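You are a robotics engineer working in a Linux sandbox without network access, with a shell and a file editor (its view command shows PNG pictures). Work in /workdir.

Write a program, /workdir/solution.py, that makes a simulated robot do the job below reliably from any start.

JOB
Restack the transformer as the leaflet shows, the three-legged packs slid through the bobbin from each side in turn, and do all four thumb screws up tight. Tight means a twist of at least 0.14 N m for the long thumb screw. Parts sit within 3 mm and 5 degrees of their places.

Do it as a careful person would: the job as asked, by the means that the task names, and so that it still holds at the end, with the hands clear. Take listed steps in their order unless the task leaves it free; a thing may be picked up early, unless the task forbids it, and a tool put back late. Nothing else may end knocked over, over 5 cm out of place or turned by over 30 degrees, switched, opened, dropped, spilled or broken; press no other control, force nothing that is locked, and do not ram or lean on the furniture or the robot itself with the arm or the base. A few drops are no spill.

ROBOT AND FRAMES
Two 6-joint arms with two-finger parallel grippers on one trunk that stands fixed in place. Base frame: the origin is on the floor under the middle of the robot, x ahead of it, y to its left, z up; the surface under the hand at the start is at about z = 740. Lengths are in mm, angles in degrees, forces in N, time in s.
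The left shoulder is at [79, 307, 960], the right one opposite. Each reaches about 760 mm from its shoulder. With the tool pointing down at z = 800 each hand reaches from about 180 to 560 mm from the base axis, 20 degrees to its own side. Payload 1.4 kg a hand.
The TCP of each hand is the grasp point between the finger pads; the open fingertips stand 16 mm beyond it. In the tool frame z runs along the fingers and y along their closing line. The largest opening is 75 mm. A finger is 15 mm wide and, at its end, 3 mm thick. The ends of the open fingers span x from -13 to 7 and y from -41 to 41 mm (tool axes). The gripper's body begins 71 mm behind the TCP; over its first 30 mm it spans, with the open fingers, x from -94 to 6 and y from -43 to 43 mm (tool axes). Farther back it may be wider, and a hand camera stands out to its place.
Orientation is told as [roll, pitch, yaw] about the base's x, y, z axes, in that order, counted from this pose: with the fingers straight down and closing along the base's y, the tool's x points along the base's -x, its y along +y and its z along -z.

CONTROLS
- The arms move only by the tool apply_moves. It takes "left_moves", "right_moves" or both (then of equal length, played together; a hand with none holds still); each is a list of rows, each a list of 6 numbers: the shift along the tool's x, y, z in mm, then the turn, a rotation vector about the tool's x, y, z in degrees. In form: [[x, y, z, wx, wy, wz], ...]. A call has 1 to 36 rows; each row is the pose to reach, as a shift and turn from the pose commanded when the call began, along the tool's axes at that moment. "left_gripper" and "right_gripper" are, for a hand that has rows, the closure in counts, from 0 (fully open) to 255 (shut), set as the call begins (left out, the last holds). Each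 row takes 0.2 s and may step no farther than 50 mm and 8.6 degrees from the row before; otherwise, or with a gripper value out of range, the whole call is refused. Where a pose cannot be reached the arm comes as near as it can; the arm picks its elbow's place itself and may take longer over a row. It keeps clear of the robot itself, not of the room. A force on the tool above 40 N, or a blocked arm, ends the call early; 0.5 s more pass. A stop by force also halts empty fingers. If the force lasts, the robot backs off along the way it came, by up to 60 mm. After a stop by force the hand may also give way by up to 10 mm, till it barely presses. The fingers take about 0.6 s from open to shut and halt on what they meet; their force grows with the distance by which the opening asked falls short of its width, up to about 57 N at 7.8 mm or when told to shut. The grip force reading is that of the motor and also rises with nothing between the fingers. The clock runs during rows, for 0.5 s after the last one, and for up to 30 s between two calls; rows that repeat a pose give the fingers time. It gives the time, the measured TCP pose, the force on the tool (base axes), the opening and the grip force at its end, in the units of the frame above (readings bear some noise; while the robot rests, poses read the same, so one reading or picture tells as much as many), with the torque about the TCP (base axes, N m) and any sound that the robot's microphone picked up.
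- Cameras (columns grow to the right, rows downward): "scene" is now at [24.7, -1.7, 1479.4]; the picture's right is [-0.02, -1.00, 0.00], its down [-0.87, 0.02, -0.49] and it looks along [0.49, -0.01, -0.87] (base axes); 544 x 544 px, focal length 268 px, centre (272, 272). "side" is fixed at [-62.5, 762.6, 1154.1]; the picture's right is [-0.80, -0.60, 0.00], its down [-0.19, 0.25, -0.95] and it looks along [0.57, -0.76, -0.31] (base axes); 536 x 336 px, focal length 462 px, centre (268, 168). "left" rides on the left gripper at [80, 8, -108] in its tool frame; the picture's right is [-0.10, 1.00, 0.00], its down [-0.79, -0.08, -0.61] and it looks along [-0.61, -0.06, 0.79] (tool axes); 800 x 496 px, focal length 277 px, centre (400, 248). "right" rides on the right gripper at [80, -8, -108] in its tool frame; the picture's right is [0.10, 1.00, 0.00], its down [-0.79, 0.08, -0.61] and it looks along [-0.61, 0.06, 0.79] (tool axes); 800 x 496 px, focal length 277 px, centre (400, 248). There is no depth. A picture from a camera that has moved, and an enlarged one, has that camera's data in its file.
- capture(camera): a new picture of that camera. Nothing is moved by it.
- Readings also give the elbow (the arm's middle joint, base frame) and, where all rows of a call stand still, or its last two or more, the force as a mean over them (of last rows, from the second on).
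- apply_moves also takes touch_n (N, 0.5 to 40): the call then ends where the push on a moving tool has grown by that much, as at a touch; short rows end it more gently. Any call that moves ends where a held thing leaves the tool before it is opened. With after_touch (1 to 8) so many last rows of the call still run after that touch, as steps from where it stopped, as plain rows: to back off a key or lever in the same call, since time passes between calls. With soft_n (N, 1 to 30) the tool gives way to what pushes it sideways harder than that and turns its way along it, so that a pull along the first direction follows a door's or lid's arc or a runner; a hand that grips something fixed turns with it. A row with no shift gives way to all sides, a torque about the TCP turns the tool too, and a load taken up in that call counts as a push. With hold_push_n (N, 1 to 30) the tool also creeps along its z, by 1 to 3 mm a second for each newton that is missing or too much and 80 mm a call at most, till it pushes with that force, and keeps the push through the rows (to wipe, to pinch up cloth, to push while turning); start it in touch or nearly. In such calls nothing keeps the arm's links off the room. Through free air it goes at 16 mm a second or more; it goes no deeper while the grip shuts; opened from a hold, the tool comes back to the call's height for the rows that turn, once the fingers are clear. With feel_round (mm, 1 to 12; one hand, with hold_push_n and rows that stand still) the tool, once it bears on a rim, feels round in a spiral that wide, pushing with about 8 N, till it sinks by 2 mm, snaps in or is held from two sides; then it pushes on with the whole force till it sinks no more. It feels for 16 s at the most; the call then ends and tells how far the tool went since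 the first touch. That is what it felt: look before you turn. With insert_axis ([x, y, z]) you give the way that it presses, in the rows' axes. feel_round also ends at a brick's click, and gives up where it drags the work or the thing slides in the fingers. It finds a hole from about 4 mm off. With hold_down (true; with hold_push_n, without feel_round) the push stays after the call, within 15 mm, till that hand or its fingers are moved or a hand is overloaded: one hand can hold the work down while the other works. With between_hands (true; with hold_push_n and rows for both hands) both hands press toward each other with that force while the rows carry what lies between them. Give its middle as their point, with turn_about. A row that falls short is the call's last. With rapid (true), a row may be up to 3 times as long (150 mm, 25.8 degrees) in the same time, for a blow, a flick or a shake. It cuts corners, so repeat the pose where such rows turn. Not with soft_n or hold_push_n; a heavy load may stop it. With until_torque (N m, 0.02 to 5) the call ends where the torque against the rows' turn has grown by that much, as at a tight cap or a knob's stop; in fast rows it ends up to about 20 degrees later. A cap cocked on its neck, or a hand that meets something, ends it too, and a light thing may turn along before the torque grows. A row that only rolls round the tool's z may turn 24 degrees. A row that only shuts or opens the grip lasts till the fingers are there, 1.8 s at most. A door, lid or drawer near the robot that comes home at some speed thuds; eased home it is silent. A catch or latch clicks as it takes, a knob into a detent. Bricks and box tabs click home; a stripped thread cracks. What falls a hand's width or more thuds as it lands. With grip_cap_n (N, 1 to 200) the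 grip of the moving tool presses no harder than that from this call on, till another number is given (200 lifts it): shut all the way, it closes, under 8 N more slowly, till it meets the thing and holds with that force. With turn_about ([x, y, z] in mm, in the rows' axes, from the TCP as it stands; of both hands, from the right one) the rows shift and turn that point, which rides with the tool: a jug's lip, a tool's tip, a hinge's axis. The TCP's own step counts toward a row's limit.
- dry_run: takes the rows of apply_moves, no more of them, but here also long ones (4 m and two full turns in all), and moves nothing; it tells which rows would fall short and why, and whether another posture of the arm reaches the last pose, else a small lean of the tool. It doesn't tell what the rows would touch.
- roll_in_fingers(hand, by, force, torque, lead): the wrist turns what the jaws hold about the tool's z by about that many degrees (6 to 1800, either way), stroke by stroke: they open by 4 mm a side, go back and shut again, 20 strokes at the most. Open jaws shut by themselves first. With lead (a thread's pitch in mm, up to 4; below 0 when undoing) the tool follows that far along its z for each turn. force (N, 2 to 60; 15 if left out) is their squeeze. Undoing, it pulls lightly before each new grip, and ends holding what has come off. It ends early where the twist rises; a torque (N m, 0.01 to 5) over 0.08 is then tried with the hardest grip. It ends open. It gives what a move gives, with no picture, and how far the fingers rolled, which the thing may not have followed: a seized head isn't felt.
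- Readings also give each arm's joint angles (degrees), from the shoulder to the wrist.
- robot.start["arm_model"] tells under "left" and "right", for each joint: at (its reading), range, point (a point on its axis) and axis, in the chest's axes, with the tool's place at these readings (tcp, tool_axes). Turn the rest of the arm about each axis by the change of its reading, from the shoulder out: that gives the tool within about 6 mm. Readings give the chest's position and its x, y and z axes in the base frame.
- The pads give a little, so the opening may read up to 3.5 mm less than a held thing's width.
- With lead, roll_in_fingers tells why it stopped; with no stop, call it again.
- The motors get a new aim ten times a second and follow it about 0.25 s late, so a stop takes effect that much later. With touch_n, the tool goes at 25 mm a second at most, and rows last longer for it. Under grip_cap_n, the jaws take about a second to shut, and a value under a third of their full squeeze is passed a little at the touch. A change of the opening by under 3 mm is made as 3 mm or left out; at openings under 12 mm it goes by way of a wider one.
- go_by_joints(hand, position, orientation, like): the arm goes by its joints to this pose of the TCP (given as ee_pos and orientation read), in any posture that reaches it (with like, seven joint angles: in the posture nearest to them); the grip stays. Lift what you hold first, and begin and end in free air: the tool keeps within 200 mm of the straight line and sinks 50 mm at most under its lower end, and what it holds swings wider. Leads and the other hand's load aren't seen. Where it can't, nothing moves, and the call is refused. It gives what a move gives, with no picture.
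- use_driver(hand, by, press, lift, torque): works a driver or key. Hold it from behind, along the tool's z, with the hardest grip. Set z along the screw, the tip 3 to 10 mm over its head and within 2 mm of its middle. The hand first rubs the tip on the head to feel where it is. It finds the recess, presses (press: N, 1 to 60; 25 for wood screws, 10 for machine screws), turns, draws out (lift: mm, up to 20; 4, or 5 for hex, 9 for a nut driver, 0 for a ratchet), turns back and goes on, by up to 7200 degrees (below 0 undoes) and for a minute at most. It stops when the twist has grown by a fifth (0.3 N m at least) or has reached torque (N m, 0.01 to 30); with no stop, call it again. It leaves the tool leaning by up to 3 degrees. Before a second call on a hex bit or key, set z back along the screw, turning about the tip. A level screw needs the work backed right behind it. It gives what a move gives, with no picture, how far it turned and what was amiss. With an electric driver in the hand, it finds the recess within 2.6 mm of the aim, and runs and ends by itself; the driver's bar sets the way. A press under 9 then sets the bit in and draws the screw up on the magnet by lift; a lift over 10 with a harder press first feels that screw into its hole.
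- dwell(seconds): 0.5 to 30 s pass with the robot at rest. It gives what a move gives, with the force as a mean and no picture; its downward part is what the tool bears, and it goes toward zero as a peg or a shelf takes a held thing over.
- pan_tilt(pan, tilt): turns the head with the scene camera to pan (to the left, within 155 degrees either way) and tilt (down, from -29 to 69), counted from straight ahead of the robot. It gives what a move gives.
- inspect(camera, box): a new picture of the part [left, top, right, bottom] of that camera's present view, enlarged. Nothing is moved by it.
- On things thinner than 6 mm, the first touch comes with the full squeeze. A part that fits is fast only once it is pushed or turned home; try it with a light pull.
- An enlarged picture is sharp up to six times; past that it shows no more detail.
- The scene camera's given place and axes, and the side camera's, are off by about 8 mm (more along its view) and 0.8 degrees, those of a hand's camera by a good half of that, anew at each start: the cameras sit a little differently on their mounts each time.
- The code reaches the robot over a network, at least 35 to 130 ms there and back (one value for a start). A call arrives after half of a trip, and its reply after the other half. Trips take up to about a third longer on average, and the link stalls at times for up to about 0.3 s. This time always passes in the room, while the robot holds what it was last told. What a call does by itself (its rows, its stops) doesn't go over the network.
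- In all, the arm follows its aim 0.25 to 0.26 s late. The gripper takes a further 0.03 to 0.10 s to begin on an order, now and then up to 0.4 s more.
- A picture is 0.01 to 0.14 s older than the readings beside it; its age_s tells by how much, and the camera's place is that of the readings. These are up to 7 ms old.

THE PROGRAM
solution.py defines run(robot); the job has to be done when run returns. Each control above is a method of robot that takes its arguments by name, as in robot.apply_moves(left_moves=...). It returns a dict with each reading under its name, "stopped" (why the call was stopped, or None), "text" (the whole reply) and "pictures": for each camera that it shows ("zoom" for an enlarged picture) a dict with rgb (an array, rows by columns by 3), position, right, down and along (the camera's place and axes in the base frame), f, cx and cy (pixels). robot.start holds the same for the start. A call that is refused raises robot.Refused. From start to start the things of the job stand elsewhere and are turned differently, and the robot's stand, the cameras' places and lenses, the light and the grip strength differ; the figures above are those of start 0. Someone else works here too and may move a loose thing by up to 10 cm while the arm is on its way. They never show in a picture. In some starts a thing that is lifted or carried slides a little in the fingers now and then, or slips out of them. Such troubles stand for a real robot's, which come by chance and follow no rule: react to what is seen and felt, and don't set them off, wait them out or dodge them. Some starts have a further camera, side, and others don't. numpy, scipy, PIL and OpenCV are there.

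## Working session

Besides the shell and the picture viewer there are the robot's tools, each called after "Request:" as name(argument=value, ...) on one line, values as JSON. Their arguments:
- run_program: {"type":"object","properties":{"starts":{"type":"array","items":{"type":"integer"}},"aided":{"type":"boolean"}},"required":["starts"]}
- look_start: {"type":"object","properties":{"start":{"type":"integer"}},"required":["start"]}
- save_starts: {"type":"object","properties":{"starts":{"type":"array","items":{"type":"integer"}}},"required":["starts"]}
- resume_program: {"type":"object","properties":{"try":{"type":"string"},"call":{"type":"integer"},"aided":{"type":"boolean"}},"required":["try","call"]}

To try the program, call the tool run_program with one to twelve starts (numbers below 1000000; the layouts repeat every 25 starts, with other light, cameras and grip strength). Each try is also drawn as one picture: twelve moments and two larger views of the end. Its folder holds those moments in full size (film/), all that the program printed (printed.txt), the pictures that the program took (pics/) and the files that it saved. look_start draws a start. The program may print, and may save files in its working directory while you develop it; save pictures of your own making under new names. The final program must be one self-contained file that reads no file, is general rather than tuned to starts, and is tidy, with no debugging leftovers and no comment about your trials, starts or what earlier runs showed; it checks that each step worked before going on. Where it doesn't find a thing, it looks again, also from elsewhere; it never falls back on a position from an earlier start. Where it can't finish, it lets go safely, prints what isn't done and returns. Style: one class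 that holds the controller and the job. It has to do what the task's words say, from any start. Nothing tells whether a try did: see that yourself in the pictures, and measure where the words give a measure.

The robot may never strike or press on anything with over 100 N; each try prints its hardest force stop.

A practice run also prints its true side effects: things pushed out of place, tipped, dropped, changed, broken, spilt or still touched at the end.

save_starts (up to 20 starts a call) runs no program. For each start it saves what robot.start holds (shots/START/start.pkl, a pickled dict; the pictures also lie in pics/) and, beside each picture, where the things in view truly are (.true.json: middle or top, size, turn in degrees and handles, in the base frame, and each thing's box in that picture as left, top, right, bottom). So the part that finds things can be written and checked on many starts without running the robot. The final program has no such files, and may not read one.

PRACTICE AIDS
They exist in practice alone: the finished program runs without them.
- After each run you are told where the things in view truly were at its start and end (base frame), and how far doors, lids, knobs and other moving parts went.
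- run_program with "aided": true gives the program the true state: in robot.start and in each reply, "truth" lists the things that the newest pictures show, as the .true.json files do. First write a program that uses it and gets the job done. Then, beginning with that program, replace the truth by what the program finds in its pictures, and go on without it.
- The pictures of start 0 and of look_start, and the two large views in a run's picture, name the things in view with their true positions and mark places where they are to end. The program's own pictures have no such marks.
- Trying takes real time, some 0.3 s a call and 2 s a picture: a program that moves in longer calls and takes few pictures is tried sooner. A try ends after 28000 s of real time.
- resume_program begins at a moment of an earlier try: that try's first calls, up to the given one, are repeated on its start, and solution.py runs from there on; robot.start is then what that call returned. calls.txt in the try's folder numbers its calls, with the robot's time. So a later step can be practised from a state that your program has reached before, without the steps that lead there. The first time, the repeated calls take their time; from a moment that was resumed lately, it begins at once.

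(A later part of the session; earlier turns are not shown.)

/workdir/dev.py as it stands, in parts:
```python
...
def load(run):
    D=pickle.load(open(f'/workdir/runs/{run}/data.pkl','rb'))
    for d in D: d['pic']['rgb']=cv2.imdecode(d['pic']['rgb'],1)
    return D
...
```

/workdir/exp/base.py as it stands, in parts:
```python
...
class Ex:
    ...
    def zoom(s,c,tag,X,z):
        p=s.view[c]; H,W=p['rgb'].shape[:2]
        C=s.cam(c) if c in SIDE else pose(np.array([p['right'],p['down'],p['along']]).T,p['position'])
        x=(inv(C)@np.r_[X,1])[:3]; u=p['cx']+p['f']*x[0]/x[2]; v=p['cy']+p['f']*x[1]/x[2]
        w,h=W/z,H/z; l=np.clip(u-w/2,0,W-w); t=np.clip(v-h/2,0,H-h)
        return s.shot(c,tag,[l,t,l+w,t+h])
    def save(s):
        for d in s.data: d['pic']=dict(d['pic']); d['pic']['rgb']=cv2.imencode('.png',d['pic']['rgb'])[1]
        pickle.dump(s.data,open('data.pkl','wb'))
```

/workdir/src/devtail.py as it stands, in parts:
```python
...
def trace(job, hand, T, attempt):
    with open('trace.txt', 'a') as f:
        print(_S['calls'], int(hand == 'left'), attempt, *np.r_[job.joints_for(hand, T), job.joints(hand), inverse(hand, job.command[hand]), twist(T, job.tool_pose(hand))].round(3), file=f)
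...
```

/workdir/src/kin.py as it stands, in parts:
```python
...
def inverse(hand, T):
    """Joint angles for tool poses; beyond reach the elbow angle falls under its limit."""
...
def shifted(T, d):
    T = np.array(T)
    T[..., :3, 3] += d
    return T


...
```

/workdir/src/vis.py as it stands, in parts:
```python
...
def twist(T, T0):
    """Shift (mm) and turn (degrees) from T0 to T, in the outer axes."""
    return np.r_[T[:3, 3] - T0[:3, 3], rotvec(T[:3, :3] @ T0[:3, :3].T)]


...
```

View /workdir/start0/pics/000_scene.png

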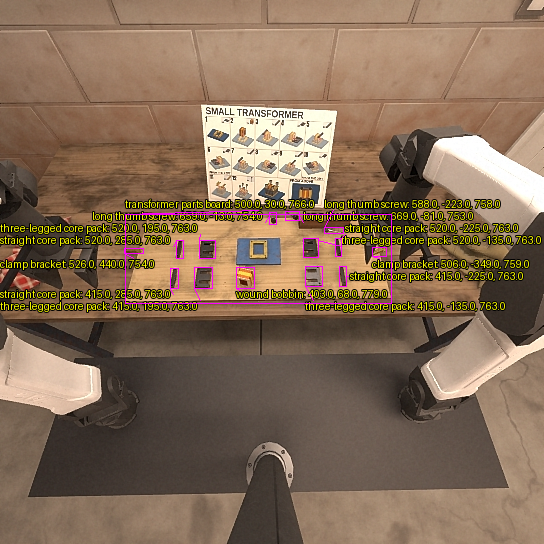

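```bash
cd /workdir && ls runs/002_start0 runs/002_start0/pics runs/003_start0/pics runs/010_start0 tmp | head -120; cat runs/010_start0/log.txt | cut -c1-220 | head -120
```

```text
runs/002_start0:
calls.txt
film
film.png
pics
printed.txt
solution.py

runs/002_start0/pics:
000_left.json
000_left.png
000_right.json
000_right.png
000_scene.json
000_scene.png
000_side.json
000_side.png
001_zoom.json
001_zoom.png
002_zoom.json
002_zoom.png
003_zoom.json
003_zoom.png
004_zoom.json
004_zoom.png
005_zoom.json
005_zoom.png
006_zoom.json
006_zoom.png
007_zoom.json
007_zoom.png
008_zoom.json
008_zoom.png
009_zoom.json
009_zoom.png
010_zoom.json
010_zoom.png

runs/003_start0/pics:
000_left.json
000_left.png
000_right.json
000_right.png
000_scene.json
000_scene.png
000_side.json
000_side.png
008_right.json
008_right.png
009_zoom.json
009_zoom.png
010_zoom.json
010_zoom.png
011_zoom.json
011_zoom.png
012_zoom.json
012_zoom.png
083_zoom.json
083_zoom.png
084_right.json
084_right.png

runs/010_start0:
calls.txt
film
film.png
log.txt
pics
printed.txt
solution.py
state_0104_step0.pkl
state_0168_step1.pkl
state_0237_step2.pkl
trace.txt
views.pkl

tmp:
a.png
b.png
fits.pkl
log.txt
mosaics.pkl
mosaics2.pkl
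obs.pkl
[  69 c  45 t  85 cpu   0] STEP bobbin left 0.7 [-105.19   38.36    1.81   -0.16   -0.15   75.24] [-29.  38.  96.  41. 114.  73.]
[  74 c  48 t  90 cpu   0]   fixture 0.74 326 [ 0.3   0.25 -0.87 -0.05 -0.06  0.02]
[  74 c  48 t  90 cpu   1]   look bobbin 0.85 274 [-2.3  -0.19  3.57 -0.29  0.34 -0.24]
[  77 c  51 t  93 cpu   1]   look bobbin 0.83 275 [ 0.45  0.4   0.02 -0.33  0.15  0.17]
[  80 c  53 t  95 cpu   1]   at pick [-0.14  0.16  0.27  0.14  0.08 -0.16]
[  84 c  54 t  98 cpu   1]   gripped 32.0 17.4
[  88 c  56 t 100 cpu   1]   grip 0.61 275 [-0.63 -0.06 -0.73  0.09  0.72 -0.01]
[  97 c  58 t 104 cpu   2]   work 0.7 350 [-0.6  -1.62  0.79 -0.21  0.09  0.06]
[  97 c  58 t 104 cpu   2]   grip 0.67 275 [ 0.18 -0.03 -0.16  0.06  0.23 -0.02]
[ 102 c  61 t 106 cpu   2]   work 0.65 350 [ 0.01  0.01  0.06 -0.02  0.   -0.  ]
[ 102 c  61 t 106 cpu   2]   grip 0.68 275 [ 0.02  0.01 -0.   -0.03  0.1  -0.02]
[ 102 c  61 t 106 cpu   2]   steer [-0.75 -0.16 -0.87 -0.04  0.52 -0.25] [0.99 0.25 1.04]
[ 114 c  69 t 111 cpu   2]   work 0.67 350 [ 0.5   0.73  0.79 -0.1  -0.05  0.08]
[ 114 c  69 t 111 cpu   2]   grip 0.66 275 [ 0.16  0.03 -0.08 -0.04  0.16  0.04]
[ 114 c  69 t 111 cpu   2]   steer [ 0.92 -0.98  0.77 -0.04 -0.18  0.06] [1.   1.01 0.83]
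[ 118 c  71 t 112 cpu   2]   work 0.65 345 [ 0.33  0.44  0.03  0.01 -0.03  0.01]
[ 118 c  71 t 112 cpu   2]   grip 0.62 276 [ 0.03 -0.01  0.15 -0.02  0.18  0.01]
[ 118 c  71 t 112 cpu   2]   steer [ 0.06 -0.54  0.65  0.14  0.24  0.24] [0.19 0.66 0.76]
[ 129 c  79 t 118 cpu   3]   work 0.62 343 [ 0.21  0.34  0.38  0.04 -0.08  0.08]
[ 129 c  79 t 118 cpu   3]   grip 0.66 275 [-0.08 -0.01 -0.08  0.04 -0.2  -0.01]
[ 129 c  79 t 118 cpu   3]   steer [-0.33 -0.12 -1.82 -0.11 -0.3   0.06] [0.45 0.18 1.94]
[ 140 c  87 t 123 cpu   3]   work 0.65 347 [-0.27  0.25 -1.17  0.04  0.14  0.07]
[ 140 c  87 t 123 cpu   3]   grip 0.66 276 [ 0.04  0.01  0.04 -0.05 -0.02 -0.  ]
[ 140 c  87 t 123 cpu   3]   steer [ 0.69 -0.55  2.05 -0.02 -0.26 -0.05] [0.79 0.58 2.13]
[ 152 c  95 t 129 cpu   3]   work 0.65 326 [ 0.86  0.56  0.66 -0.04 -0.05  0.04]
[ 152 c  95 t 129 cpu   3]   grip 0.63 275 [-0.09 -0.01 -0.09  0.06 -0.19 -0.07]
[ 152 c  95 t 129 cpu   3]   steer [-1.76  0.56 -1.77  0.1   0.21 -0.06] [1.85 0.61 1.85]
[ 160 c  99 t 132 cpu   3]   work 0.64 340 [-0.67 -0.06 -0.99  0.    0.04 -0.12]
[ 160 c  99 t 132 cpu   3]   grip 0.67 259 [ 0.04  0.   -0.   -0.02  0.09 -0.02]
[ 160 c  99 t 132 cpu   3]   steer [ 0.7  -0.11  1.79 -0.24 -0.15  0.1 ] [0.77 0.23 1.89]
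[ 164 c 101 t 133 cpu   3]   work 0.65 340 [ 0.02 -0.07 -0.02 -0.    0.02 -0.01]
[ 164 c 101 t 133 cpu   3]   grip 0.68 257 [ 0.01  0.01  0.02 -0.   -0.    0.03]
[ 164 c 101 t 133 cpu   3]   steer [ 0.67 -0.11  0.68 -0.23 -0.18  0.09] [0.75 0.22 0.79]
[ 170 c 104 t 136 cpu   4]   work 0.67 324 [-0.01 -1.14  1.31 -0.04 -0.09 -0.07]
[ 170 c 104 t 136 cpu   4]   placed bobbin 0.71 165 [ 0.62 -0.2   0.54 -0.05 -0.1  -0.12] ['wound b [ 0.  0. 17.] y90.0 t0']
[ 170 c 104 t 136 cpu   4] CHECKPOINT step0
[ 170 c 104 t 136 cpu   4] STEP straight pack left 0.6 [-94.17 255.98 -12.11  -4.43  -0.17  -0.21] [ -1.  33. 109.  38. 107.  88.]
[ 178 c 107 t 141 cpu   4]   fixture 0.85 13 [-0.14 -0.    0.08  0.    0.    0.01]
[ 178 c 107 t 141 cpu   4]   look straight pack 1.01 136 [-2.37  1.8  -0.61  5.3   0.36  0.1 ]
[ 182 c 110 t 143 cpu   5]   look straight pack 1.04 136 [-0.11  0.14 -0.44  0.04  0.17 -0.08]
[ 185 c 112 t 146 cpu   5]   at pick [-0.09  0.22 -0.47  0.22  0.19  0.12]
[ 190 c 113 t 148 cpu   5]   gripped 65.1 56.9
[ 194 c 115 t 150 cpu   5]   grip 0.76 120 [-0.53 -0.02  0.17 -0.06  1.84 -0.14]
[ 201 c 117 t 153 cpu   5]   work 0.58 266 [ 0.63  1.56 -0.79 -0.05  0.01  0.17]
[ 201 c 117 t 153 cpu   5]   grip 0.65 120 [ 0.12 -0.07 -0.15 -0.    2.21  0.02]
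[ 205 c 120 t 155 cpu   5]   work 0.58 281 [-0.26 -0.53 -0.24  0.05  0.   -0.01]
[ 206 c 120 t 155 cpu   5]   grip 0.63 120 [-0.03 -0.01 -0.02 -0.01  0.19 -0.  ]
[ 206 c 120 t 155 cpu   5]   steer [ 0.58  1.4   1.11  0.39 -0.24 -0.1 ] [0.58 1.45 1.23]
[ 211 c 124 t 157 cpu   6]   work 0.6 222 [-0.4  -0.09  0.36 -0.08 -0.07  0.03]
[ 211 c 124 t 157 cpu   6]   grip 0.63 120 [ 0.1   0.04 -0.02 -0.01 -1.78 -0.01]
[ 211 c 124 t 157 cpu   6]   steer [ 1.41 -0.67 -1.14 -1.8  -0.18 -0.03] [1.41 0.68 1.23]
[ 232 c 133 t 164 cpu   6]   work 0.56 252 [-0.88 -1.73  0.48  0.22  0.05 -0.24]
[ 232 c 133 t 164 cpu   6]   grip 0.65 120 [-0.15  0.01  0.15 -0.02  0.34  0.  ]
[ 232 c 133 t 164 cpu   6]   steer [ 1.28  0.8  -0.64 -0.1  -0.17  0.33] [1.28 0.95 0.72]
[ 248 c 141 t 170 cpu   6]   work 0.58 255 [ 0.61  0.4   0.12 -0.26 -0.01  0.01]
[ 249 c 141 t 170 cpu   6]   grip 0.65 120 [ 0.04  0.01 -0.04 -0.03 -0.26  0.04]
[ 249 c 141 t 170 cpu   6]   steer [-1.72  1.01 -0.54  0.38  0.09  0.1 ] [1.72 1.05 0.58]
[ 263 c 149 t 175 cpu   6]   work 0.49 254 [-0.06 -0.02 -0.4   0.12  0.05 -0.05]
[ 263 c 149 t 175 cpu   6]   grip 0.65 120 [ 0.02 -0.01 -0.03 -0.01  0.12  0.  ]
[ 263 c 149 t 175 cpu   6]   steer [-0.46  0.19 -0.5  -0.01 -0.08 -0.02] [0.46 0.2  0.54]
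[ 276 c 157 t 181 cpu   6]   work 0.51 255 [ 0.18  0.1  -0.06  0.14  0.01  0.04]
[ 276 c 157 t 181 cpu   6]   grip 0.64 120 [ 0.03  0.01 -0.03 -0.01 -0.08  0.  ]
[ 276 c 157 t 181 cpu   6]   steer [-0.65  0.35 -0.41 -0.13  0.1  -0.03] [0.65 0.37 0.46]
[ 290 c 165 t 186 cpu   7]   work 0.55 254 [-0.1  -0.29 -0.12  0.14  0.01  0.01]
[ 290 c 165 t 186 cpu   7]   grip 0.66 120 [ 0.08  0.04 -0.12 -0.01  0.09  0.01]
[ 290 c 165 t 186 cpu   7]   steer [ 0.59  0.54  0.34  0.11  0.28 -0.02] [0.59 0.55 0.47]
[ 294 c 168 t 189 cpu   7]   work 0.62 230 [-0.   -0.15  1.04 -0.3  -0.18 -0.14]
[ 294 c 168 t 189 cpu   7]   placed straight pack 0.61 136 [ 0.31 -0.29  0.19  0.35 -0.02 -0.11] ['straigh [ 0. 22.  4.] y-90.0 t0']
[ 294 c 168 t 189 cpu   7] CHECKPOINT step1
[ 294 c 168 t 189 cpu   7] STEP three-legged pack right 1.1 [ -94.43 -166.13  -12.08   -0.17    0.01  179.97] [ 15.  34. 112.  24.  56. -70.]
[ 303 c 172 t 198 cpu   7]   fixture 0.45 246 [-1.33  1.39 -2.24 -0.03 -0.01 -0.01]
[ 304 c 172 t 198 cpu   7]   look three-legged pack 0.93 244 [-1.82 -0.43 -0.72 -0.37  0.45  0.29]
[ 307 c 175 t 200 cpu   8]   look three-legged pack 0.96 255 [0.01 1.02 0.02 0.02 0.03 0.06]
[ 309 c 177 t 203 cpu   8]   at pick [ 0.39 -0.75  0.12 -0.12  0.05  0.01]
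[ 313 c 178 t 205 cpu   8]   gripped 65.1 56.7
[ 318 c 180 t 207 cpu   8]   grip 0.76 233 [-0.44  0.02 -0.2   0.08 -0.21 -0.09]
[ 322 c 182 t 209 cpu   8]   work 0.5 155 [-1.28  0.55  0.17  0.14 -0.05  0.12]
[ 323 c 182 t 209 cpu   8]   grip 0.57 235 [ 0.06  0.1   0.05  0.12 -0.12  0.04]
[ 327 c 186 t 212 cpu   9]   work 0.62 97 [-0.47  4.01  0.26 -0.42  0.    0.25]
[ 327 c 186 t 212 cpu   9]   grip 0.59 235 [-0.05  0.01 -0.1  -0.05 -0.09 -0.04]
[ 327 c 186 t 212 cpu   9]   steer [-0.27 -3.35 -0.3   0.47  0.18 -0.1 ] [0.29 3.39 0.51]
[ 333 c 190 t 215 cpu   9]   work 0.49 157 [ 0.82 -2.43  0.15  0.01  0.03 -0.11]
[ 333 c 190 t 215 cpu   9]   grip 0.55 235 [ 0.01 -0.01  0.03 -0.09  0.05 -0.03]
[ 333 c 190 t 215 cpu   9]   steer [-0.81  2.61 -0.37  0.01  0.04 -0.04] [0.82 2.63 0.39]
[ 342 c 197 t 220 cpu  10]   work 0.5 160 [ 0.72 -1.4  -0.25 -0.15  0.04 -0.02]
[ 342 c 197 t 220 cpu  10]   grip 0.56 235 [-0.02 -0.02  0.02 -0.01 -0.02 -0.  ]
[ 342 c 197 t 220 cpu  10]   steer [-0.33  0.58 -0.16 -0.04 -0.05  0.15] [0.38 0.65 0.19]
[ 363 c 206 t 228 cpu  10]   work 0.52 139 [-3.7   7.42 -0.04  0.5   0.02  0.52]
[ 363 c 206 t 228 cpu  10]   grip 0.55 241 [-0.19 -0.1  -0.97 -0.48 -5.52 -0.5 ]
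[ 363 c 206 t 228 cpu  10]   steer [  2.77 -32.91  -0.25  -0.19   0.34   0.01] [ 2.78 32.91  0.48]
[ 383 c 214 t 234 cpu  11]   work 0.56 142 [-0.96  2.49  0.4   0.15  0.04 -0.24]
[ 383 c 214 t 234 cpu  11]   grip 0.52 242 [ 0.13  0.04 -0.77 -0.59 -5.59 -0.11]
[ 383 c 214 t 234 cpu  11]   steer [  2.8  -32.73   0.11  -0.36   0.09   0.64] [ 2.98 33.03  0.25]
[ 402 c 222 t 240 cpu  12]   work 0.53 140 [-0.55  1.3   0.04  0.31  0.13 -0.75]
[ 402 c 222 t 240 cpu  12]   grip 0.58 240 [ 0.21  0.07 -0.32 -0.16 -5.77  0.19]
[ 402 c 222 t 240 cpu  12]   steer [  1.63 -31.59   0.07  -0.29  -0.15   0.39] [ 1.74 31.77  0.22]
[ 419 c 230 t 246 cpu  12]   work 0.61 138 [ 0.94  6.52  0.73 -0.44  0.4  -1.15]
[ 420 c 230 t 246 cpu  12]   grip 0.57 177 [-0.32  0.14  0.45  0.52 -2.03  0.32]
[ 420 c 230 t 246 cpu  12]   steer [-0.69 -2.28  0.43  3.42 -1.11  0.79] [0.98 2.67 2.16]
[ 426 c 232 t 249 cpu  12] STOP clock: 249.2
left_ee_pos: [245.4, 519.9, 1002.8]
left_orientation: [0.7, 1.2, 21.3]
left_wrist_force: [0.0, 0.2, 0.0]
left_torque: [-0.03, -0.05, 0.02]
left_opening: 74.1
left_grip_force: 0.0
left_joint angles: [-45.7, 13.0, 0.0, 85.1, 82.7, 91.1, -24.3]
left_elbow: [115.0, 356.9, 1217.0]
right_ee_p
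[ 427 c 233 t 249 cpu  13]   work 0.48 255 [ 1.57 -0.65  0.64  0.08 -0.09 -0.17]
[ 428 c 233 t 249 cpu  13]   grip 0.51 237 [ 0.28 -0.11 -0.33 -0.1   0.46 -0.02]
[ 428 c 233 t 249 cpu  13]   steer [-27.77 -19.63  38.15  -1.99   1.76  -0.05] [27.79 19.68 39.54]
[ 433 c 237 t 253 cpu  13]   work 0.55 218 [ 0.59 -0.56  0.67  0.08 -0.11  0.02]
[ 433 c 237 t 253 cpu  13]   placed three-legged pack 0.17 228 [-29.34 -21.39  -1.31  -1.99   1.8    0.64] []
[ 433 c 237 t 253 cpu  13] CHECKPOINT step2
```

```bash
cd /workdir && python3 -c "
from PIL import Image
import glob
fs=sorted(glob.glob('runs/002_start0/pics/*zoom.png'))
ims=[Image.open(f).convert('RGB') for f in fs]
print([i.size for i in ims])
W=Image.new('RGB',(272*5,272*2))
for k,i in enumerate(ims): W.paste(i.resize((272,272)),((k%5)*272,(k//5)*272))
W.save('tmp/a.png')"
```

```text
[(544, 544), (544, 544), (544, 544), (544, 544), (544, 544), (544, 544), (544, 544), (544, 544), (544, 544), (544, 544)]
```

View /workdir/tmp/a.png

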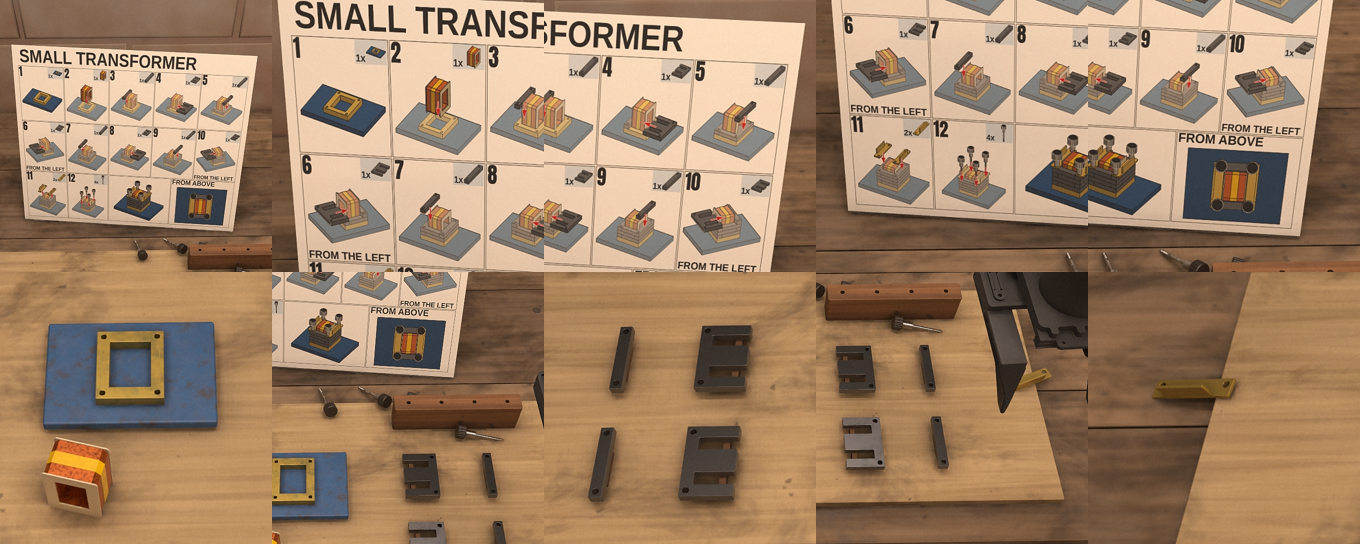

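```bash
cd /workdir && cat exp/n3.py; echo ----; cat exp/n2.py | head -40; echo ----; cat t18.py; ls runs/011_start0 runs/012_start0 runs/013_start0; head -c 1500 runs/013_start0/log.txt; cat exp/fric.py
```

```text
def main(job):
    robot=job.robot
    def eul(T): return [float(v) for v in Rot.from_matrix(T[:3,:3]@DOWN).as_euler('xyz',degrees=True)]
    C={'right':tool(90,-20,0,[510,-10,860]),'left':tool(-90,-20,0,[410,250,860])}
    for h,T in C.items(): r=robot.go_by_joints(hand=h,position=[float(v) for v in T[:3,3]],orientation=eul(T))
    P0=dict(C); data=[]; rng=np.random.default_rng(0)
    def note(tag,r):
        data.append((tag,{h:(C[h],read_pose(r,h),np.array(r.get(h+'_mean force',r[h+'_wrist_force'])),np.array(r[h+'_torque'])) for h in C}))
    def go(ds,tag,**o):
        kw={}
        for h in C:
            Ts=[shifted(P0[h],d) for d in ds]
            kw[h+'_moves']=[[float(v) for v in np.r_[(inv(C[h])@T)[:3,3],rotvec(inv(C[h])@T)]] for T in Ts]; C[h]=Ts[-1]
        note(tag,robot.apply_moves(**kw,**o))
    ex,ey,ez=np.eye(3)
    for i in range(24):
        go([0.3*ey*(i%2)],'small'); note('small_d',robot.dwell(seconds=3))
    for i in range(10):
        go([-6*ey,-6*ey,-4*ey,-2*ey,0*ey],'y'); note('y_d',robot.dwell(seconds=3))
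    for i in range(10):
        go([6*ez,6*ez,4*ez,2*ez,0*ez],'z'); note('z_d',robot.dwell(seconds=3))
    for i in range(10):
        go([-6*ey,-6*ey,-6*ey,0*ey,0*ey,0*ey,0*ey],'ystep')
    for i in range(10):
        go([-6*ey,-6*ey]+[-v*ey for v in np.arange(5.5,-0.1,-0.5)],'yslow')
    pickle.dump(data,open('data.pkl','wb'))
----
def main(job):
    robot=job.robot
    def eul(T): return [float(v) for v in Rot.from_matrix(T[:3,:3]@DOWN).as_euler('xyz',degrees=True)]
    h='right'
    T=tool(81,-15,0,[510,-30,860])
    r=robot.go_by_joints(hand=h,position=[float(v) for v in T[:3,3]],orientation=eul(T))
    Q0=inverse(h,T); data=[]; S={'C':T}
    def note(tag,dq,r):
        data.append((tag,dq,inverse(h,read_pose(r,h))-Q0,twist(read_pose(r,h),S['C']),r['clock']))
    def gj(dq,tag):
        S['C']=T=forward(h,Q0+dq)
        note(tag,dq,robot.go_by_joints(hand=h,position=[float(v) for v in T[:3,3]],orientation=eul(T)))
    def am(dqs,tag):
        Ts=[forward(h,Q0+dq) for dq in dqs]
        rows=[[float(v) for v in np.r_[(inv(S['C'])@T)[:3,3],rotvec(inv(S['C'])@T)]] for T in Ts]; S['C']=Ts[-1]
        note(tag,dqs[-1],robot.apply_moves(right_moves=rows))
    a=np.array([0.4,-0.8,1,1.2,1.2,1.2])
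    for v in list(np.arange(1,13)*.15)+list(1.8-np.arange(1,25)*.15)+list(-1.8+np.arange(1,13)*.15): gj(a*v,'ramp')
    for k in range(3):
        for v in (2,0,-2,0): gj(a*v,'step')
    for j in (5,4,3):
        for v in (1,-1,1,-1,0): gj(np.eye(6)[j]*v,'only%d'%j)
    for k in range(6): am([np.eye(6)[2]*0.0035*(36*k+i) for i in range(1,37)],'tiny')
    for z in (830,810,800,796,793,791):
        T=tool(81,-15,0,[510,30,z])
        try:
            r=robot.go_by_joints(hand=h,position=[float(v) for v in T[:3,3]],orientation=eul(T)); log(z,r[h+'_ee_pos'],r['clock'],r['stopped'])
        except robot.Refused as e: log(z,'refused',e)
    for z in (790,780,774,770,767,764,790):
        T=tool(81,0,0,[460,-70,z])
        try:
            r=robot.go_by_joints(hand=h,position=[float(v) for v in T[:3,3]],orientation=eul(T)); log(z,r[h+'_ee_pos'],r['clock'],r['stopped'],r[h+'_wrist_force'])
        except robot.Refused as e: log(z,'refused',e)
    pickle.dump(data,open('data.pkl','wb'))
----
exec(open('/workdir/dev.py').read())
import itertools
D=pickle.load(open(f'/workdir/runs/{sys.argv[1]}/data.pkl','rb'))
np.set_printoptions(precision=2,suppress=True,linewidth=220)
for h in ('right','left'):
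    print(h,inverse(h,D[0][1][h][0]))
    for tag in ('small','small_d','y','y_d','z','z_d','ystep','yslow'):
        E=np.array([twist(d[1][h][1],d[1][h][0]) for d in D if d[0]==tag])[1:]
        print('  ',tag.ljust(8),'mean',E.mean(0),'sd',E.std(0))
    X=[];Y=[]
    for tag,d in D:
        if tag.endswith('_d'):
            C,T,F,M=d[h]; q=inverse(h,T)
            J=np.array([twist(forward(h,q+1e-3*e),forward(h,q))/1e-3 for e in np.eye(6)]); J[:,:3]*=1e-3*180/np.pi
            X.append(inverse(h,C)-q); Y.append(J@np.r_[F,M])
    X=np.array(X);Y=np.array(Y)
    for j in range(6):
        k=np.polyfit(X[:,j],Y[:,j],1); print('  j',j+1,'slope',round(k[0],2),'sd x %.2f sd tau %.2f resid %.2f'%(X[:,j].std(),Y[:,j].std(),(Y[:,j]-np.polyval(k,X[:,j])).std()))
    print('  cmd-q j3',X[:24,2]); print('  tau   j3',Y[:24,2]); print('  cmd-q j2',X[:24,1]); print('  tau   j2',Y[:24,1])
runs/011_start0:
calls.txt
data.pkl
film
film.png
log.txt
pics
printed.txt
solution.py

runs/012_start0:
calls.txt
data.pkl
film
film.png
log.txt
pics
printed.txt
solution.py

runs/013_start0:
calls.txt
data.pkl
film
film.png
log.txt
pics
printed.txt
solution.py

import time, pickle
def run(robot):
    np.set_printoptions(precision=2,suppress=True,linewidth=200)
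    t0=time.time()
    C={}
    log=[]
    def eul(T): return list(Rot.from_matrix(T[:3,:3]@DOWN).as_euler('xyz',degrees=True))
    for h,s in SIDE.items():
        T=pose(turn('z',-90*s*0.9)@turn('y',-15)@DOWN,[430,s*150,880])
        print(inverse(h,T))
        r=robot.go_by_joints(hand=h,position=list(T[:3,3]),orientation=eul(T))
        print(r['clock'],time.time()-t0,inverse(h,read_pose(r,h))-inverse(h,T),r[h+'_joint angles'])
        C[h]=T
    Q0={h:inverse(h,C[h]) for h in C}
    def go(dqs,tag):
        kw={}
        for h in C:
            rows=[]
            for dq in dqs:
                T=forward(h,Q0[h]+dq); D=inv(C[h])@T
                rows.append([float(v) for v in list(D[:3,3])+list(rotvec(D))])
            kw[h+'_moves']=rows; C[h]=T
        r=robot.apply_moves(**kw)
        e={h:inverse(h,read_pose(r,h))-Q0[h] for h in C}
        print(tag,np.array(dqs[-1]),'|',e['left'],'|',e['right'],r['right_wrist_force'],r['right_torque'],r['stopped'])
        log.append((tag,dqs,e,{k:v for k,v in r.items() if k not in('pictures','text')}))
    z=np.zeros(6)
    for i in range(4): go([z],'still')
    one=np.ones(6)
    for sg in (1,-1,1):
        for k in range(1,9):
            base={1:0,-1:1.6}[sg]
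            go([one*(base+sg*0.2*k)],'all')
    for k in range(3):
        go([one*2,one*1,z],'from+'); go([z],'still')
        go([-one*2,-one*1,z],'from-'); go([z],'still')
    for k in range(4):
        go([one*a*(-1)**i for i,a in enumerate(np.linspace(1.2,0,13))],'dither'); go([z],'still')
        go([-one*a*(-1)**i for i,a in enumerate(np.linspace(1.2,0,13))],'dither-')
    for j in range(6):
        e=np.eye(6)[j]
        for v in (0.3,0.6,0.9,0.6,0.3,0,-0.3,-0.6,0): go([e*v],'j%d'%j)
    print(r['clock'],time.time()-t0)
    pickle.dump(log,open('log.pkl','wb'))
```

```bash
cd /workdir && python3 - <<'E'
import numpy as np
np.set_printoptions(precision=2,suppress=True,linewidth=200)
D=np.loadtxt('runs/010_start0/trace.txt')
print(D.shape)
prev=None
for r in D[:46]:
    q=r[9:15]; c=r[15:21]
    print(int(r[0]),int(r[2]),'cmd-q',(c-q), 'dq',None if prev is None else q-prev)
    prev=q
E
```

```text
(156, 27)
47 0 cmd-q [ 0.16  0.12  0.01 -0.15  0.51  0.64] dq None
48 0 cmd-q [ 0.16  0.12  0.01 -0.15  0.51  0.64] dq [0. 0. 0. 0. 0. 0.]
49 1 cmd-q [ 0.09  0.32 -0.07 -0.66  0.62  0.73] dq [-0.02  1.81  2.61 -3.82 -0.03  0.03]
50 2 cmd-q [ 0.02  0.09  0.16 -0.58  0.43  0.41] dq [ 0.12  0.4  -0.27 -0.45  0.51  0.73]
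52 0 cmd-q [ 0.01  0.09  0.55 -0.96  0.34  0.23] dq [ 0.08  1.72  0.79 -2.51  0.1   0.08]
53 1 cmd-q [ 0.05  0.06  0.49 -1.04  0.41  0.15] dq [-0.06 -0.02  0.39 -0.25 -0.07 -0.01]
58 0 cmd-q [-0.03  0.25 -0.54 -0.41 -0.72 -0.68] dq [  -4.54   11.62  -30.4     3.67  -38.77 -104.7 ]
59 1 cmd-q [-0.12  0.34 -0.36 -1.07 -0.58 -0.71] dq [-0.06  0.65  1.8  -2.22 -0.17 -0.2 ]
60 2 cmd-q [-0.14 -0.    0.06 -0.89 -0.72 -0.62] dq [-0.05  0.55 -0.65 -0.74 -0.18 -0.47]
61 0 cmd-q [-0.14 -0.    0.06 -0.89 -0.72 -0.62] dq [0. 0. 0. 0. 0. 0.]
62 1 cmd-q [-0.08 -0.22  0.96 -1.84 -0.68 -0.48] dq [-0.07  0.56  0.14 -0.54 -0.05 -0.1 ]
63 2 cmd-q [ 0.   -0.35  0.68 -1.59 -0.52 -0.48] dq [-0.09 -0.1   0.92 -0.95 -0.36 -0.05]
64 3 cmd-q [ 0.07 -0.42  0.11 -0.79 -0.35 -0.48] dq [-0.03 -0.11  0.72 -0.98 -0.18 -0.02]
65 4 cmd-q [ 0.08 -0.33 -0.43 -0.21 -0.31 -0.58] dq [ 0.04 -0.21  0.27 -0.22  0.05  0.08]
66 5 cmd-q [ 0.06 -0.34 -0.4   0.19 -0.19 -0.59] dq [ 0.05  0.02 -0.45  0.09 -0.05 -0.05]
67 6 cmd-q [-0.09 -0.32 -0.46  0.42 -0.17 -0.65] dq [ 0.16 -0.04 -0.09  0.2   0.07  0.03]
68 7 cmd-q [-0.07 -0.14 -0.46  0.47 -0.13 -0.53] dq [-0.09 -0.17 -0.11  0.28  0.01 -0.17]
69 0 cmd-q [-0.07 -0.14 -0.46  0.47 -0.13 -0.53] dq [0. 0. 0. 0. 0. 0.]
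70 1 cmd-q [ 0.01 -0.5   0.16 -0.36 -0.02 -0.38] dq [ 0.02  0.07 -0.22  0.45 -0.09 -0.15]
71 0 cmd-q [ 0.01 -0.5   0.16 -0.36 -0.02 -0.38] dq [0. 0. 0. 0. 0. 0.]
72 1 cmd-q [-0.02 -0.27 -0.25 -0.73 -0.13 -0.29] dq [ 0.05 -0.43  0.8  -0.01  0.01 -0.05]
73 2 cmd-q [-0.12 -0.26 -0.27 -0.82 -0.15 -0.18] dq [ 0.1   0.01  0.11 -0.41  0.06  0.08]
74 3 cmd-q [-0.03 -0.35  0.02 -1.   -0.14  0.03] dq [-0.14  0.11 -0.26 -0.1   0.01 -0.06]
75 4 cmd-q [-0.01 -0.39  0.2  -1.24 -0.13  0.2 ] dq [ 0.   -0.01 -0.01  0.02  0.    0.  ]
76 5 cmd-q [ 0.02 -0.46  0.46 -1.51 -0.12  0.38] dq [-0.    0.03 -0.08  0.05 -0.   -0.  ]
77 6 cmd-q [ 0.11 -0.36 -0.23 -0.81 -0.06  0.38] dq [-0.07 -0.16  0.91 -0.96 -0.06  0.17]
78 7 cmd-q [ 0.09 -0.27 -0.62 -0.41  0.05  0.46] dq [ 0.08 -0.05  0.09 -0.12 -0.06  0.  ]
79 0 cmd-q [ 0.09 -0.27 -0.62 -0.41  0.05  0.46] dq [0. 0. 0. 0. 0. 0.]
80 1 cmd-q [ 0.08 -0.3  -0.31 -0.12 -0.05  0.35] dq [ 0.05  0.16 -0.67  0.09  0.07  0.06]
81 2 cmd-q [ 0.19 -0.14 -0.63  0.43 -0.02  0.36] dq [-0.1  -0.11  0.15 -0.04 -0.   -0.  ]
82 3 cmd-q [ 0.06 -0.01 -0.37  0.34 -0.05  0.41] dq [ 0.2  -0.02 -0.51  0.62  0.05 -0.03]
83 4 cmd-q [ 0.07  0.05 -0.29  0.26 -0.    0.29] dq [-0.05  0.05 -0.04  0.27 -0.05  0.15]
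84 5 cmd-q [ 0.07  0.09 -0.43  0.29  0.05  0.22] dq [-0.01  0.05  0.2   0.01 -0.03  0.02]
85 6 cmd-q [ 0.1   0.19 -0.65  0.35  0.05  0.23] dq [-0.04 -0.04  0.16 -0.02  0.04 -0.06]
86 7 cmd-q [ 0.1   0.14 -0.37  0.23  0.07  0.25] dq [ 0.02  0.14 -0.44  0.18  0.   -0.05]
87 0 cmd-q [ 0.1   0.14 -0.37  0.23  0.07  0.25] dq [0. 0. 0. 0. 0. 0.]
88 1 cmd-q [ 0.12  0.33 -0.49  0.39  0.2   0.16] dq [ 0.03 -0.04  0.05 -0.11 -0.04  0.05]
89 2 cmd-q [ 0.07  0.02  0.1  -0.21  0.13  0.09] dq [ 0.06  0.43 -0.57  0.64  0.16  0.02]
90 3 cmd-q [ 0.02 -0.05  0.27 -0.48  0.07  0.03] dq [ 0.03 -0.06  0.18 -0.04  0.06  0.  ]
91 4 cmd-q [ 0.03 -0.25  0.59 -0.81  0.14  0.02] dq [-0.04  0.11 -0.09  0.05 -0.1  -0.05]
92 5 cmd-q [ 0.01 -0.25  0.25 -0.85  0.1  -0.05] dq [ 0.   -0.15  0.63 -0.27  0.06  0.04]
93 6 cmd-q [ 0.05 -0.36  0.3  -1.09  0.11 -0.05] dq [-0.05  0.05 -0.11  0.08 -0.02 -0.05]
94 7 cmd-q [-0.04 -0.38  0.28 -1.15 -0.01 -0.13] dq [ 0.11 -0.07  0.02 -0.15  0.12  0.06]
96 0 cmd-q [ 0.05  0.11  0.19 -1.05  0.04  0.02] dq [ 0.02  0.52  0.77 -1.67  0.03 -0.07]
97 1 cmd-q [ 0.03  0.27 -0.04 -0.88 -0.01  0.02] dq [ 0.04  0.06  0.17 -0.24  0.01  0.03]
98 2 cmd-q [ 0.01  0.48 -0.46 -0.43 -0.09 -0.02] dq [ 0.01 -0.02  0.26 -0.38  0.03  0.05]
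```

```bash
cd /workdir && cat > t20.py <<'E'
exec(open('/workdir/dev.py').read())
D=pickle.load(open('/workdir/runs/013_start0/data.pkl','rb'))
for h in ('right','left'):
    for tag,d in (('y',(0,-6,0)),('z',(0,0,6)),('ystep',(0,-6,0)),('yslow',(0,-6,0))):
        rows=[x[1][h] for x in D if x[0]==tag][1:]
        C=rows[0][0]
        lag=np.array([inverse(h,r[0])-inverse(h,r[1]) for r in rows]); E=np.array([twist(r[1],r[0]) for r in rows])
        print(h,tag.ljust(6),'dq',inverse(h,C)-inverse(h,shifted(C,d)),'lag',lag.mean(0),'sd',lag.std(0),'| pos',E.mean(0),E.std(0)[:3])
D=np.loadtxt('runs/010_start0/trace.txt')
prev=None
for r in D:
    q=r[9:15]; c=r[15:21]
    if prev is not None and r[2]==0 and np.abs(q-prev).max()>3 and r[0]<200: print(int(r[0]),int(r[1]),'cmd-q',(c-q),'dq',q-prev)
    prev=q
E
python3 t20.py; grep -v CHECK runs/009_start0/log.txt | cut -c1-170 | tail -14
```

```text
right y      dq [ 0.56  2.64 -5.21  2.4   0.1   0.58] lag [ 0.04  1.   -1.58  1.4  -0.37 -0.  ] sd [0.03 0.25 0.54 0.26 0.04 0.05] | pos [ 2.67 -0.09  1.98  0.11 -0.89 -0.11] [0.43 0.35 0.35]
right z      dq [ 0.   -1.95  5.3  -3.35  0.    0.  ] lag [ 0.02 -0.13 -0.41 -0.27 -0.33  0.01] sd [0.04 0.36 0.75 0.41 0.03 0.02] | pos [-1.79 -2.44 -3.29 -0.7   0.52 -0.07] [0.31 0.32 0.31]
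right ystep  dq [ 0.56  2.64 -5.21  2.4   0.1   0.58] lag [ 0.05  1.47 -2.55  1.75 -0.3   0.02] sd [0.05 0.42 0.89 0.48 0.02 0.04] | pos [ 1.7  -0.53  1.81  0.1  -0.74 -0.08] [0.46 0.42 0.47]
right yslow  dq [ 0.56  2.64 -5.21  2.4   0.1   0.58] lag [ 0.05  0.98 -1.54  1.21 -0.27  0.01] sd [0.03 0.35 0.67 0.35 0.03 0.04] | pos [ 1.96 -0.26  2.    0.11 -0.7  -0.09] [0.64 0.35 0.58]
left y      dq [ 0.97 -0.04  0.05  0.34  0.04  1.03] lag [ 0.09 -0.01  0.03  0.04  0.21  0.58] sd [0.06 0.04 0.06 0.06 0.01 0.04] | pos [-0.13  0.02  0.03  0.2   0.12  0.46] [0.42 0.38 0.28]
left z      dq [ 0.    0.5   0.77 -1.27  0.    0.  ] lag [-0.02  0.11  0.19 -0.56  0.17  0.47] sd [0.05 0.04 0.09 0.09 0.01 0.06] | pos [-1.37  0.77  1.33  0.2   0.41  0.47] [0.46 0.32 0.3 ]
left ystep  dq [ 0.97 -0.04  0.05  0.34  0.04  1.03] lag [ 0.04  0.08 -0.06  0.09  0.11  0.55] sd [0.06 0.1  0.1  0.03 0.01 0.04] | pos [-0.26  0.04  0.22  0.1   0.06  0.48] [0.48 0.4  0.34]
left yslow  dq [ 0.97 -0.04  0.05  0.34  0.04  1.03] lag [ 0.09 -0.01  0.02  0.09  0.11  0.6 ] sd [0.06 0.04 0.07 0.04 0.01 0.05] | pos [-0.02 -0.28 -0.02  0.1   0.09  0.48] [0.3  0.36 0.23]
58 1 cmd-q [-0.03  0.25 -0.54 -0.41 -0.72 -0.68] dq [  -4.54   11.62  -30.4     3.67  -38.77 -104.7 ]
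106 1 cmd-q [ 0.08  0.21  0.03 -0.38  0.55  0.4 ] dq [ 32.65 -23.23  37.09   8.98  31.56 120.15]
117 1 cmd-q [ 0.    0.83 -1.17  0.97 -0.16 -0.62] dq [-25.82  23.73 -53.69  19.26   1.07 -26.65]
171 0 cmd-q [ 0.09 -0.15  0.7  -0.82 -0.57 -0.46] dq [  41.48  -32.59   53.88  -23.4   -51.88 -130.17]
176 0 cmd-q [ 0.14  0.35 -0.2  -0.32 -0.59 -0.38] dq [-0.08  2.3   0.77 -3.13 -0.3  -0.04]
182 0 cmd-q [ 0.06  0.36 -0.33  0.38  0.21  0.53] dq [ 10.17  19.94 -45.89  18.76   2.01  11.63]
198 0 cmd-q [ 0.81  0.99 -0.79 -3.55 -4.11  1.38] dq [ 2.53  3.3  -7.35  5.59  5.    2.18]
[ 118 c  45 t  85 cpu  20] three-legged pack [-94.95 165.85 -10.98   0.14  -0.1   -0.12]
[ 118 c  45 t  85 cpu  20] three-legged pack [ 11.28 166.25 -12.6    0.46  -0.08  -0.12]
[ 118 c  45 t  85 cpu  20] three-legged pack [  10.61 -165.88  -11.97   -0.07    0.45  180.  ]
[ 118 c  45 t  85 cpu  20] straight pack [ 10.74 255.69 -11.69  -2.99  -0.07  -0.06]
[ 118 c  45 t  85 cpu  20] straight pack [-94.17 255.98 -12.11  -4.43  -0.17  -0.21]
[ 118 c  45 t  85 cpu  20] straight pack [  10.47 -255.57  -11.76    2.53   -0.21    0.22]
[ 118 c  45 t  85 cpu  20] straight pack [ -95.22 -255.4   -10.75   -2.13   -0.31    0.03]
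[ 118 c  45 t  85 cpu  20] bracket [  -2.03 -378.39  -21.48   -0.68   -1.43  111.76]
[ 118 c  45 t  85 cpu  20] bracket [ 18.99 409.98 -27.01 -11.21   9.45  81.2 ]
[ 118 c  45 t  85 cpu  20] thumb screw [ 139.07 -126.4   -12.4    84.28   30.81 -118.04]
[ 118 c  45 t  85 cpu  20] thumb screw [ 124.25  -50.29  -12.73  101.54   12.39 -134.09]
[ 118 c  45 t  85 cpu  20] thumb screw [  82.69 -226.95  -13.05  -58.94   64.57   69.04]
[ 118 c  45 t  85 cpu  20] [ 8.79 -6.26 -1.06 -0.08  0.12 -0.16 -0.07 -0.1   0.73 -1.41  1.44  1.66  2.39  6.02 -6.33 -0.51  0.2   0.39  0.41  0.18 -0.12  0.54  0.03 -0.0
 -0.42 -0.   -0.05  0.19  0.19]
```

```bash
cd /workdir && cat tr.py; python3 - <<'E'
import json,glob,numpy as np
for n in range(12):
    T={}
    for f in glob.glob(f'/workdir/shots/{n}/pics/*.true.json')+glob.glob(f'/workdir/shots/{n}/*.true.json'):
        d=json.load(open(f))
        d=d if isinstance(d,list) else d.get('things',d)
        for t in d: T[(t['name'],tuple(t.get('centre',t.get('top',[0]))))]=t
    b=[t for t in T.values() if 'board' in t['name']][0]
    F=np.array([b['centre'][0]+10,b['centre'][1],774])
    print(n,F[:2],b.get('yaw'),'|',' '.join('%s(%d,%d,%d)'%(t['name'].split()[-1][:3],*(np.array(t['centre'])-F)) for t in sorted(T.values(),key=lambda t:t['name']) if any(w in t['name'] for w in ('screw','bracket','bobbin'))))
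E
```

```text
import json,sys,glob
for s in sys.argv[1:]:
    th={}
    for f in glob.glob(f'shots/{s}/pics/*.true.json'):
        for t in json.load(open(f))['things']:
            th[(t['name'],tuple(t['centre']))]=t
    print('--',s)
    for k in sorted(th):
        t=th[k]; print('  ',t['name'][:12].ljust(12),t['centre'],t['size'],t['yaw'],t['tilt'],t['foot_top_z'], {a:b for a,b in t.items() if a not in('name','centre','size','yaw','tilt','foot_top_z','box')} or '')
0 [510.  30.] -90.0 | bra(-4,-379,-15) bra(16,410,-20) scr(159,-111,-21) scr(135,-189,-16) scr(149,-43,-20) scr(78,-253,-16) bob(-107,38,5)Traceback (most recent call last):
  File "<stdin>", line 8, in <module>
IndexError: list index out of range
```

```bash
cd /workdir && cat > tl.py <<'E'
import json,glob,sys,numpy as np
for n in sys.argv[1:]:
    T={}
    for f in glob.glob(f'/workdir/shots/{n}/pics/*.true.json'):
        for t in json.load(open(f))['things']: T[(t['name'],tuple(t['centre']))]=t
    E=[t['centre'] for t in T.values() if 'core pack' in t['name']]
    F=np.array([min(e[0] for e in E)+95,(min(e[1] for e in E)+max(e[1] for e in E))/2,774])
    print(n,F[:2],len(E),'|',' '.join('%s(%d,%d,%d;t%s)'%(t['name'].split()[-1][:3],*(np.array(t['centre'])-F),t['tilt']) for t in sorted(T.values(),key=lambda t:t['name']) if any(w in t['name'] for w in ('screw','bracket','bobbin'))))
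E
python3 tl.py 0 1 2 3 4 5 6 7 8 9 10 11
```

```text
0 [510.  30.] 8 | bra(-4,-379,-15;t0) bra(16,410,-20;t13) scr(159,-111,-21;t69) scr(135,-189,-16;t83) scr(149,-43,-20;t72) scr(78,-253,-16;t83) bob(-107,38,5;t0)
1 [410. -70.] 8 | bra(-158,-325,-15;t0) bra(25,364,-15;t0) scr(19,-220,-16;t83) scr(185,11,-28;t83) scr(-98,-313,-16;t83) scr(86,-274,-16;t83) bob(-149,76,5;t0)
2 [510.  30.] 8 | bra(17,-409,-27;t0) bra(-72,316,-15;t0) scr(68,-290,-16;t83) scr(-34,-298,-16;t83) scr(-165,-306,-20;t74) scr(19,-281,-16;t83) bob(-90,85,5;t0)
3 [510.  30.] 8 | bra(-12,-364,-15;t0) bra(-94,353,-15;t0) scr(145,-295,-20;t99) scr(46,-294,-16;t83) scr(116,56,-16;t83) scr(0,-222,-16;t83) bob(-105,19,5;t0)
4 [410.  30.] 8 | bra(-56,-409,-19;t14) bra(-118,373,-15;t0) scr(-32,-292,-16;t83) scr(-144,-316,-16;t83) scr(164,10,-28;t83) scr(-78,-287,-16;t83) bob(-100,-10,5;t0)
5 [410. 130.] 8 | bra(-112,-375,-15;t0) bra(-40,424,-27;t0) scr(121,113,-16;t82) scr(83,-326,-16;t83) scr(144,-180,-20;t99) scr(145,-328,-20;t99) bob(33,108,5;t0)
6 [410.  80.] 8 | bra(68,-363,-15;t0) bra(37,394,-16;t29) scr(156,-79,-21;t69) scr(78,-166,-16;t83) scr(-188,-107,-28;t83) scr(-117,-217,-16;t83) bob(-92,71,5;t0)
7 [510.  80.] 8 | bra(54,-402,-18;t16) bra(38,384,-15;t0) scr(156,-103,-22;t96) scr(102,10,-16;t83) scr(-54,-287,-16;t83) scr(-148,-309,-16;t83) bob(35,104,5;t0)
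8 [410.  30.] 8 | bra(45,-410,-27;t90) bra(-22,363,-15;t0) scr(133,-4,-11;t118) scr(146,-298,-20;t99) scr(84,-200,-16;t83) bob(82,127,5;t0)
9 [410. 130.] 8 | bra(98,-386,-15;t0) bra(-62,366,-15;t0) scr(-21,-328,-16;t83) scr(-136,-225,-16;t83) bob(-102,3,5;t0)
10 [410. -70.] 8 | bra(0,-357,-15;t0) bra(-100,419,-27;t90) scr(154,75,-21;t70) scr(117,-314,-16;t83) scr(89,-217,-13;t76) scr(80,-192,-16;t83) bob(97,20,5;t0)
11 [460. -20.] 8 | bra(105,-362,-15;t0) bra(21,389,-15;t0) scr(-163,-306,-20;t100) scr(74,-214,-16;t82) scr(163,-130,-28;t83) scr(-21,-308,-16;t83) bob(101,-22,5;t0)
```

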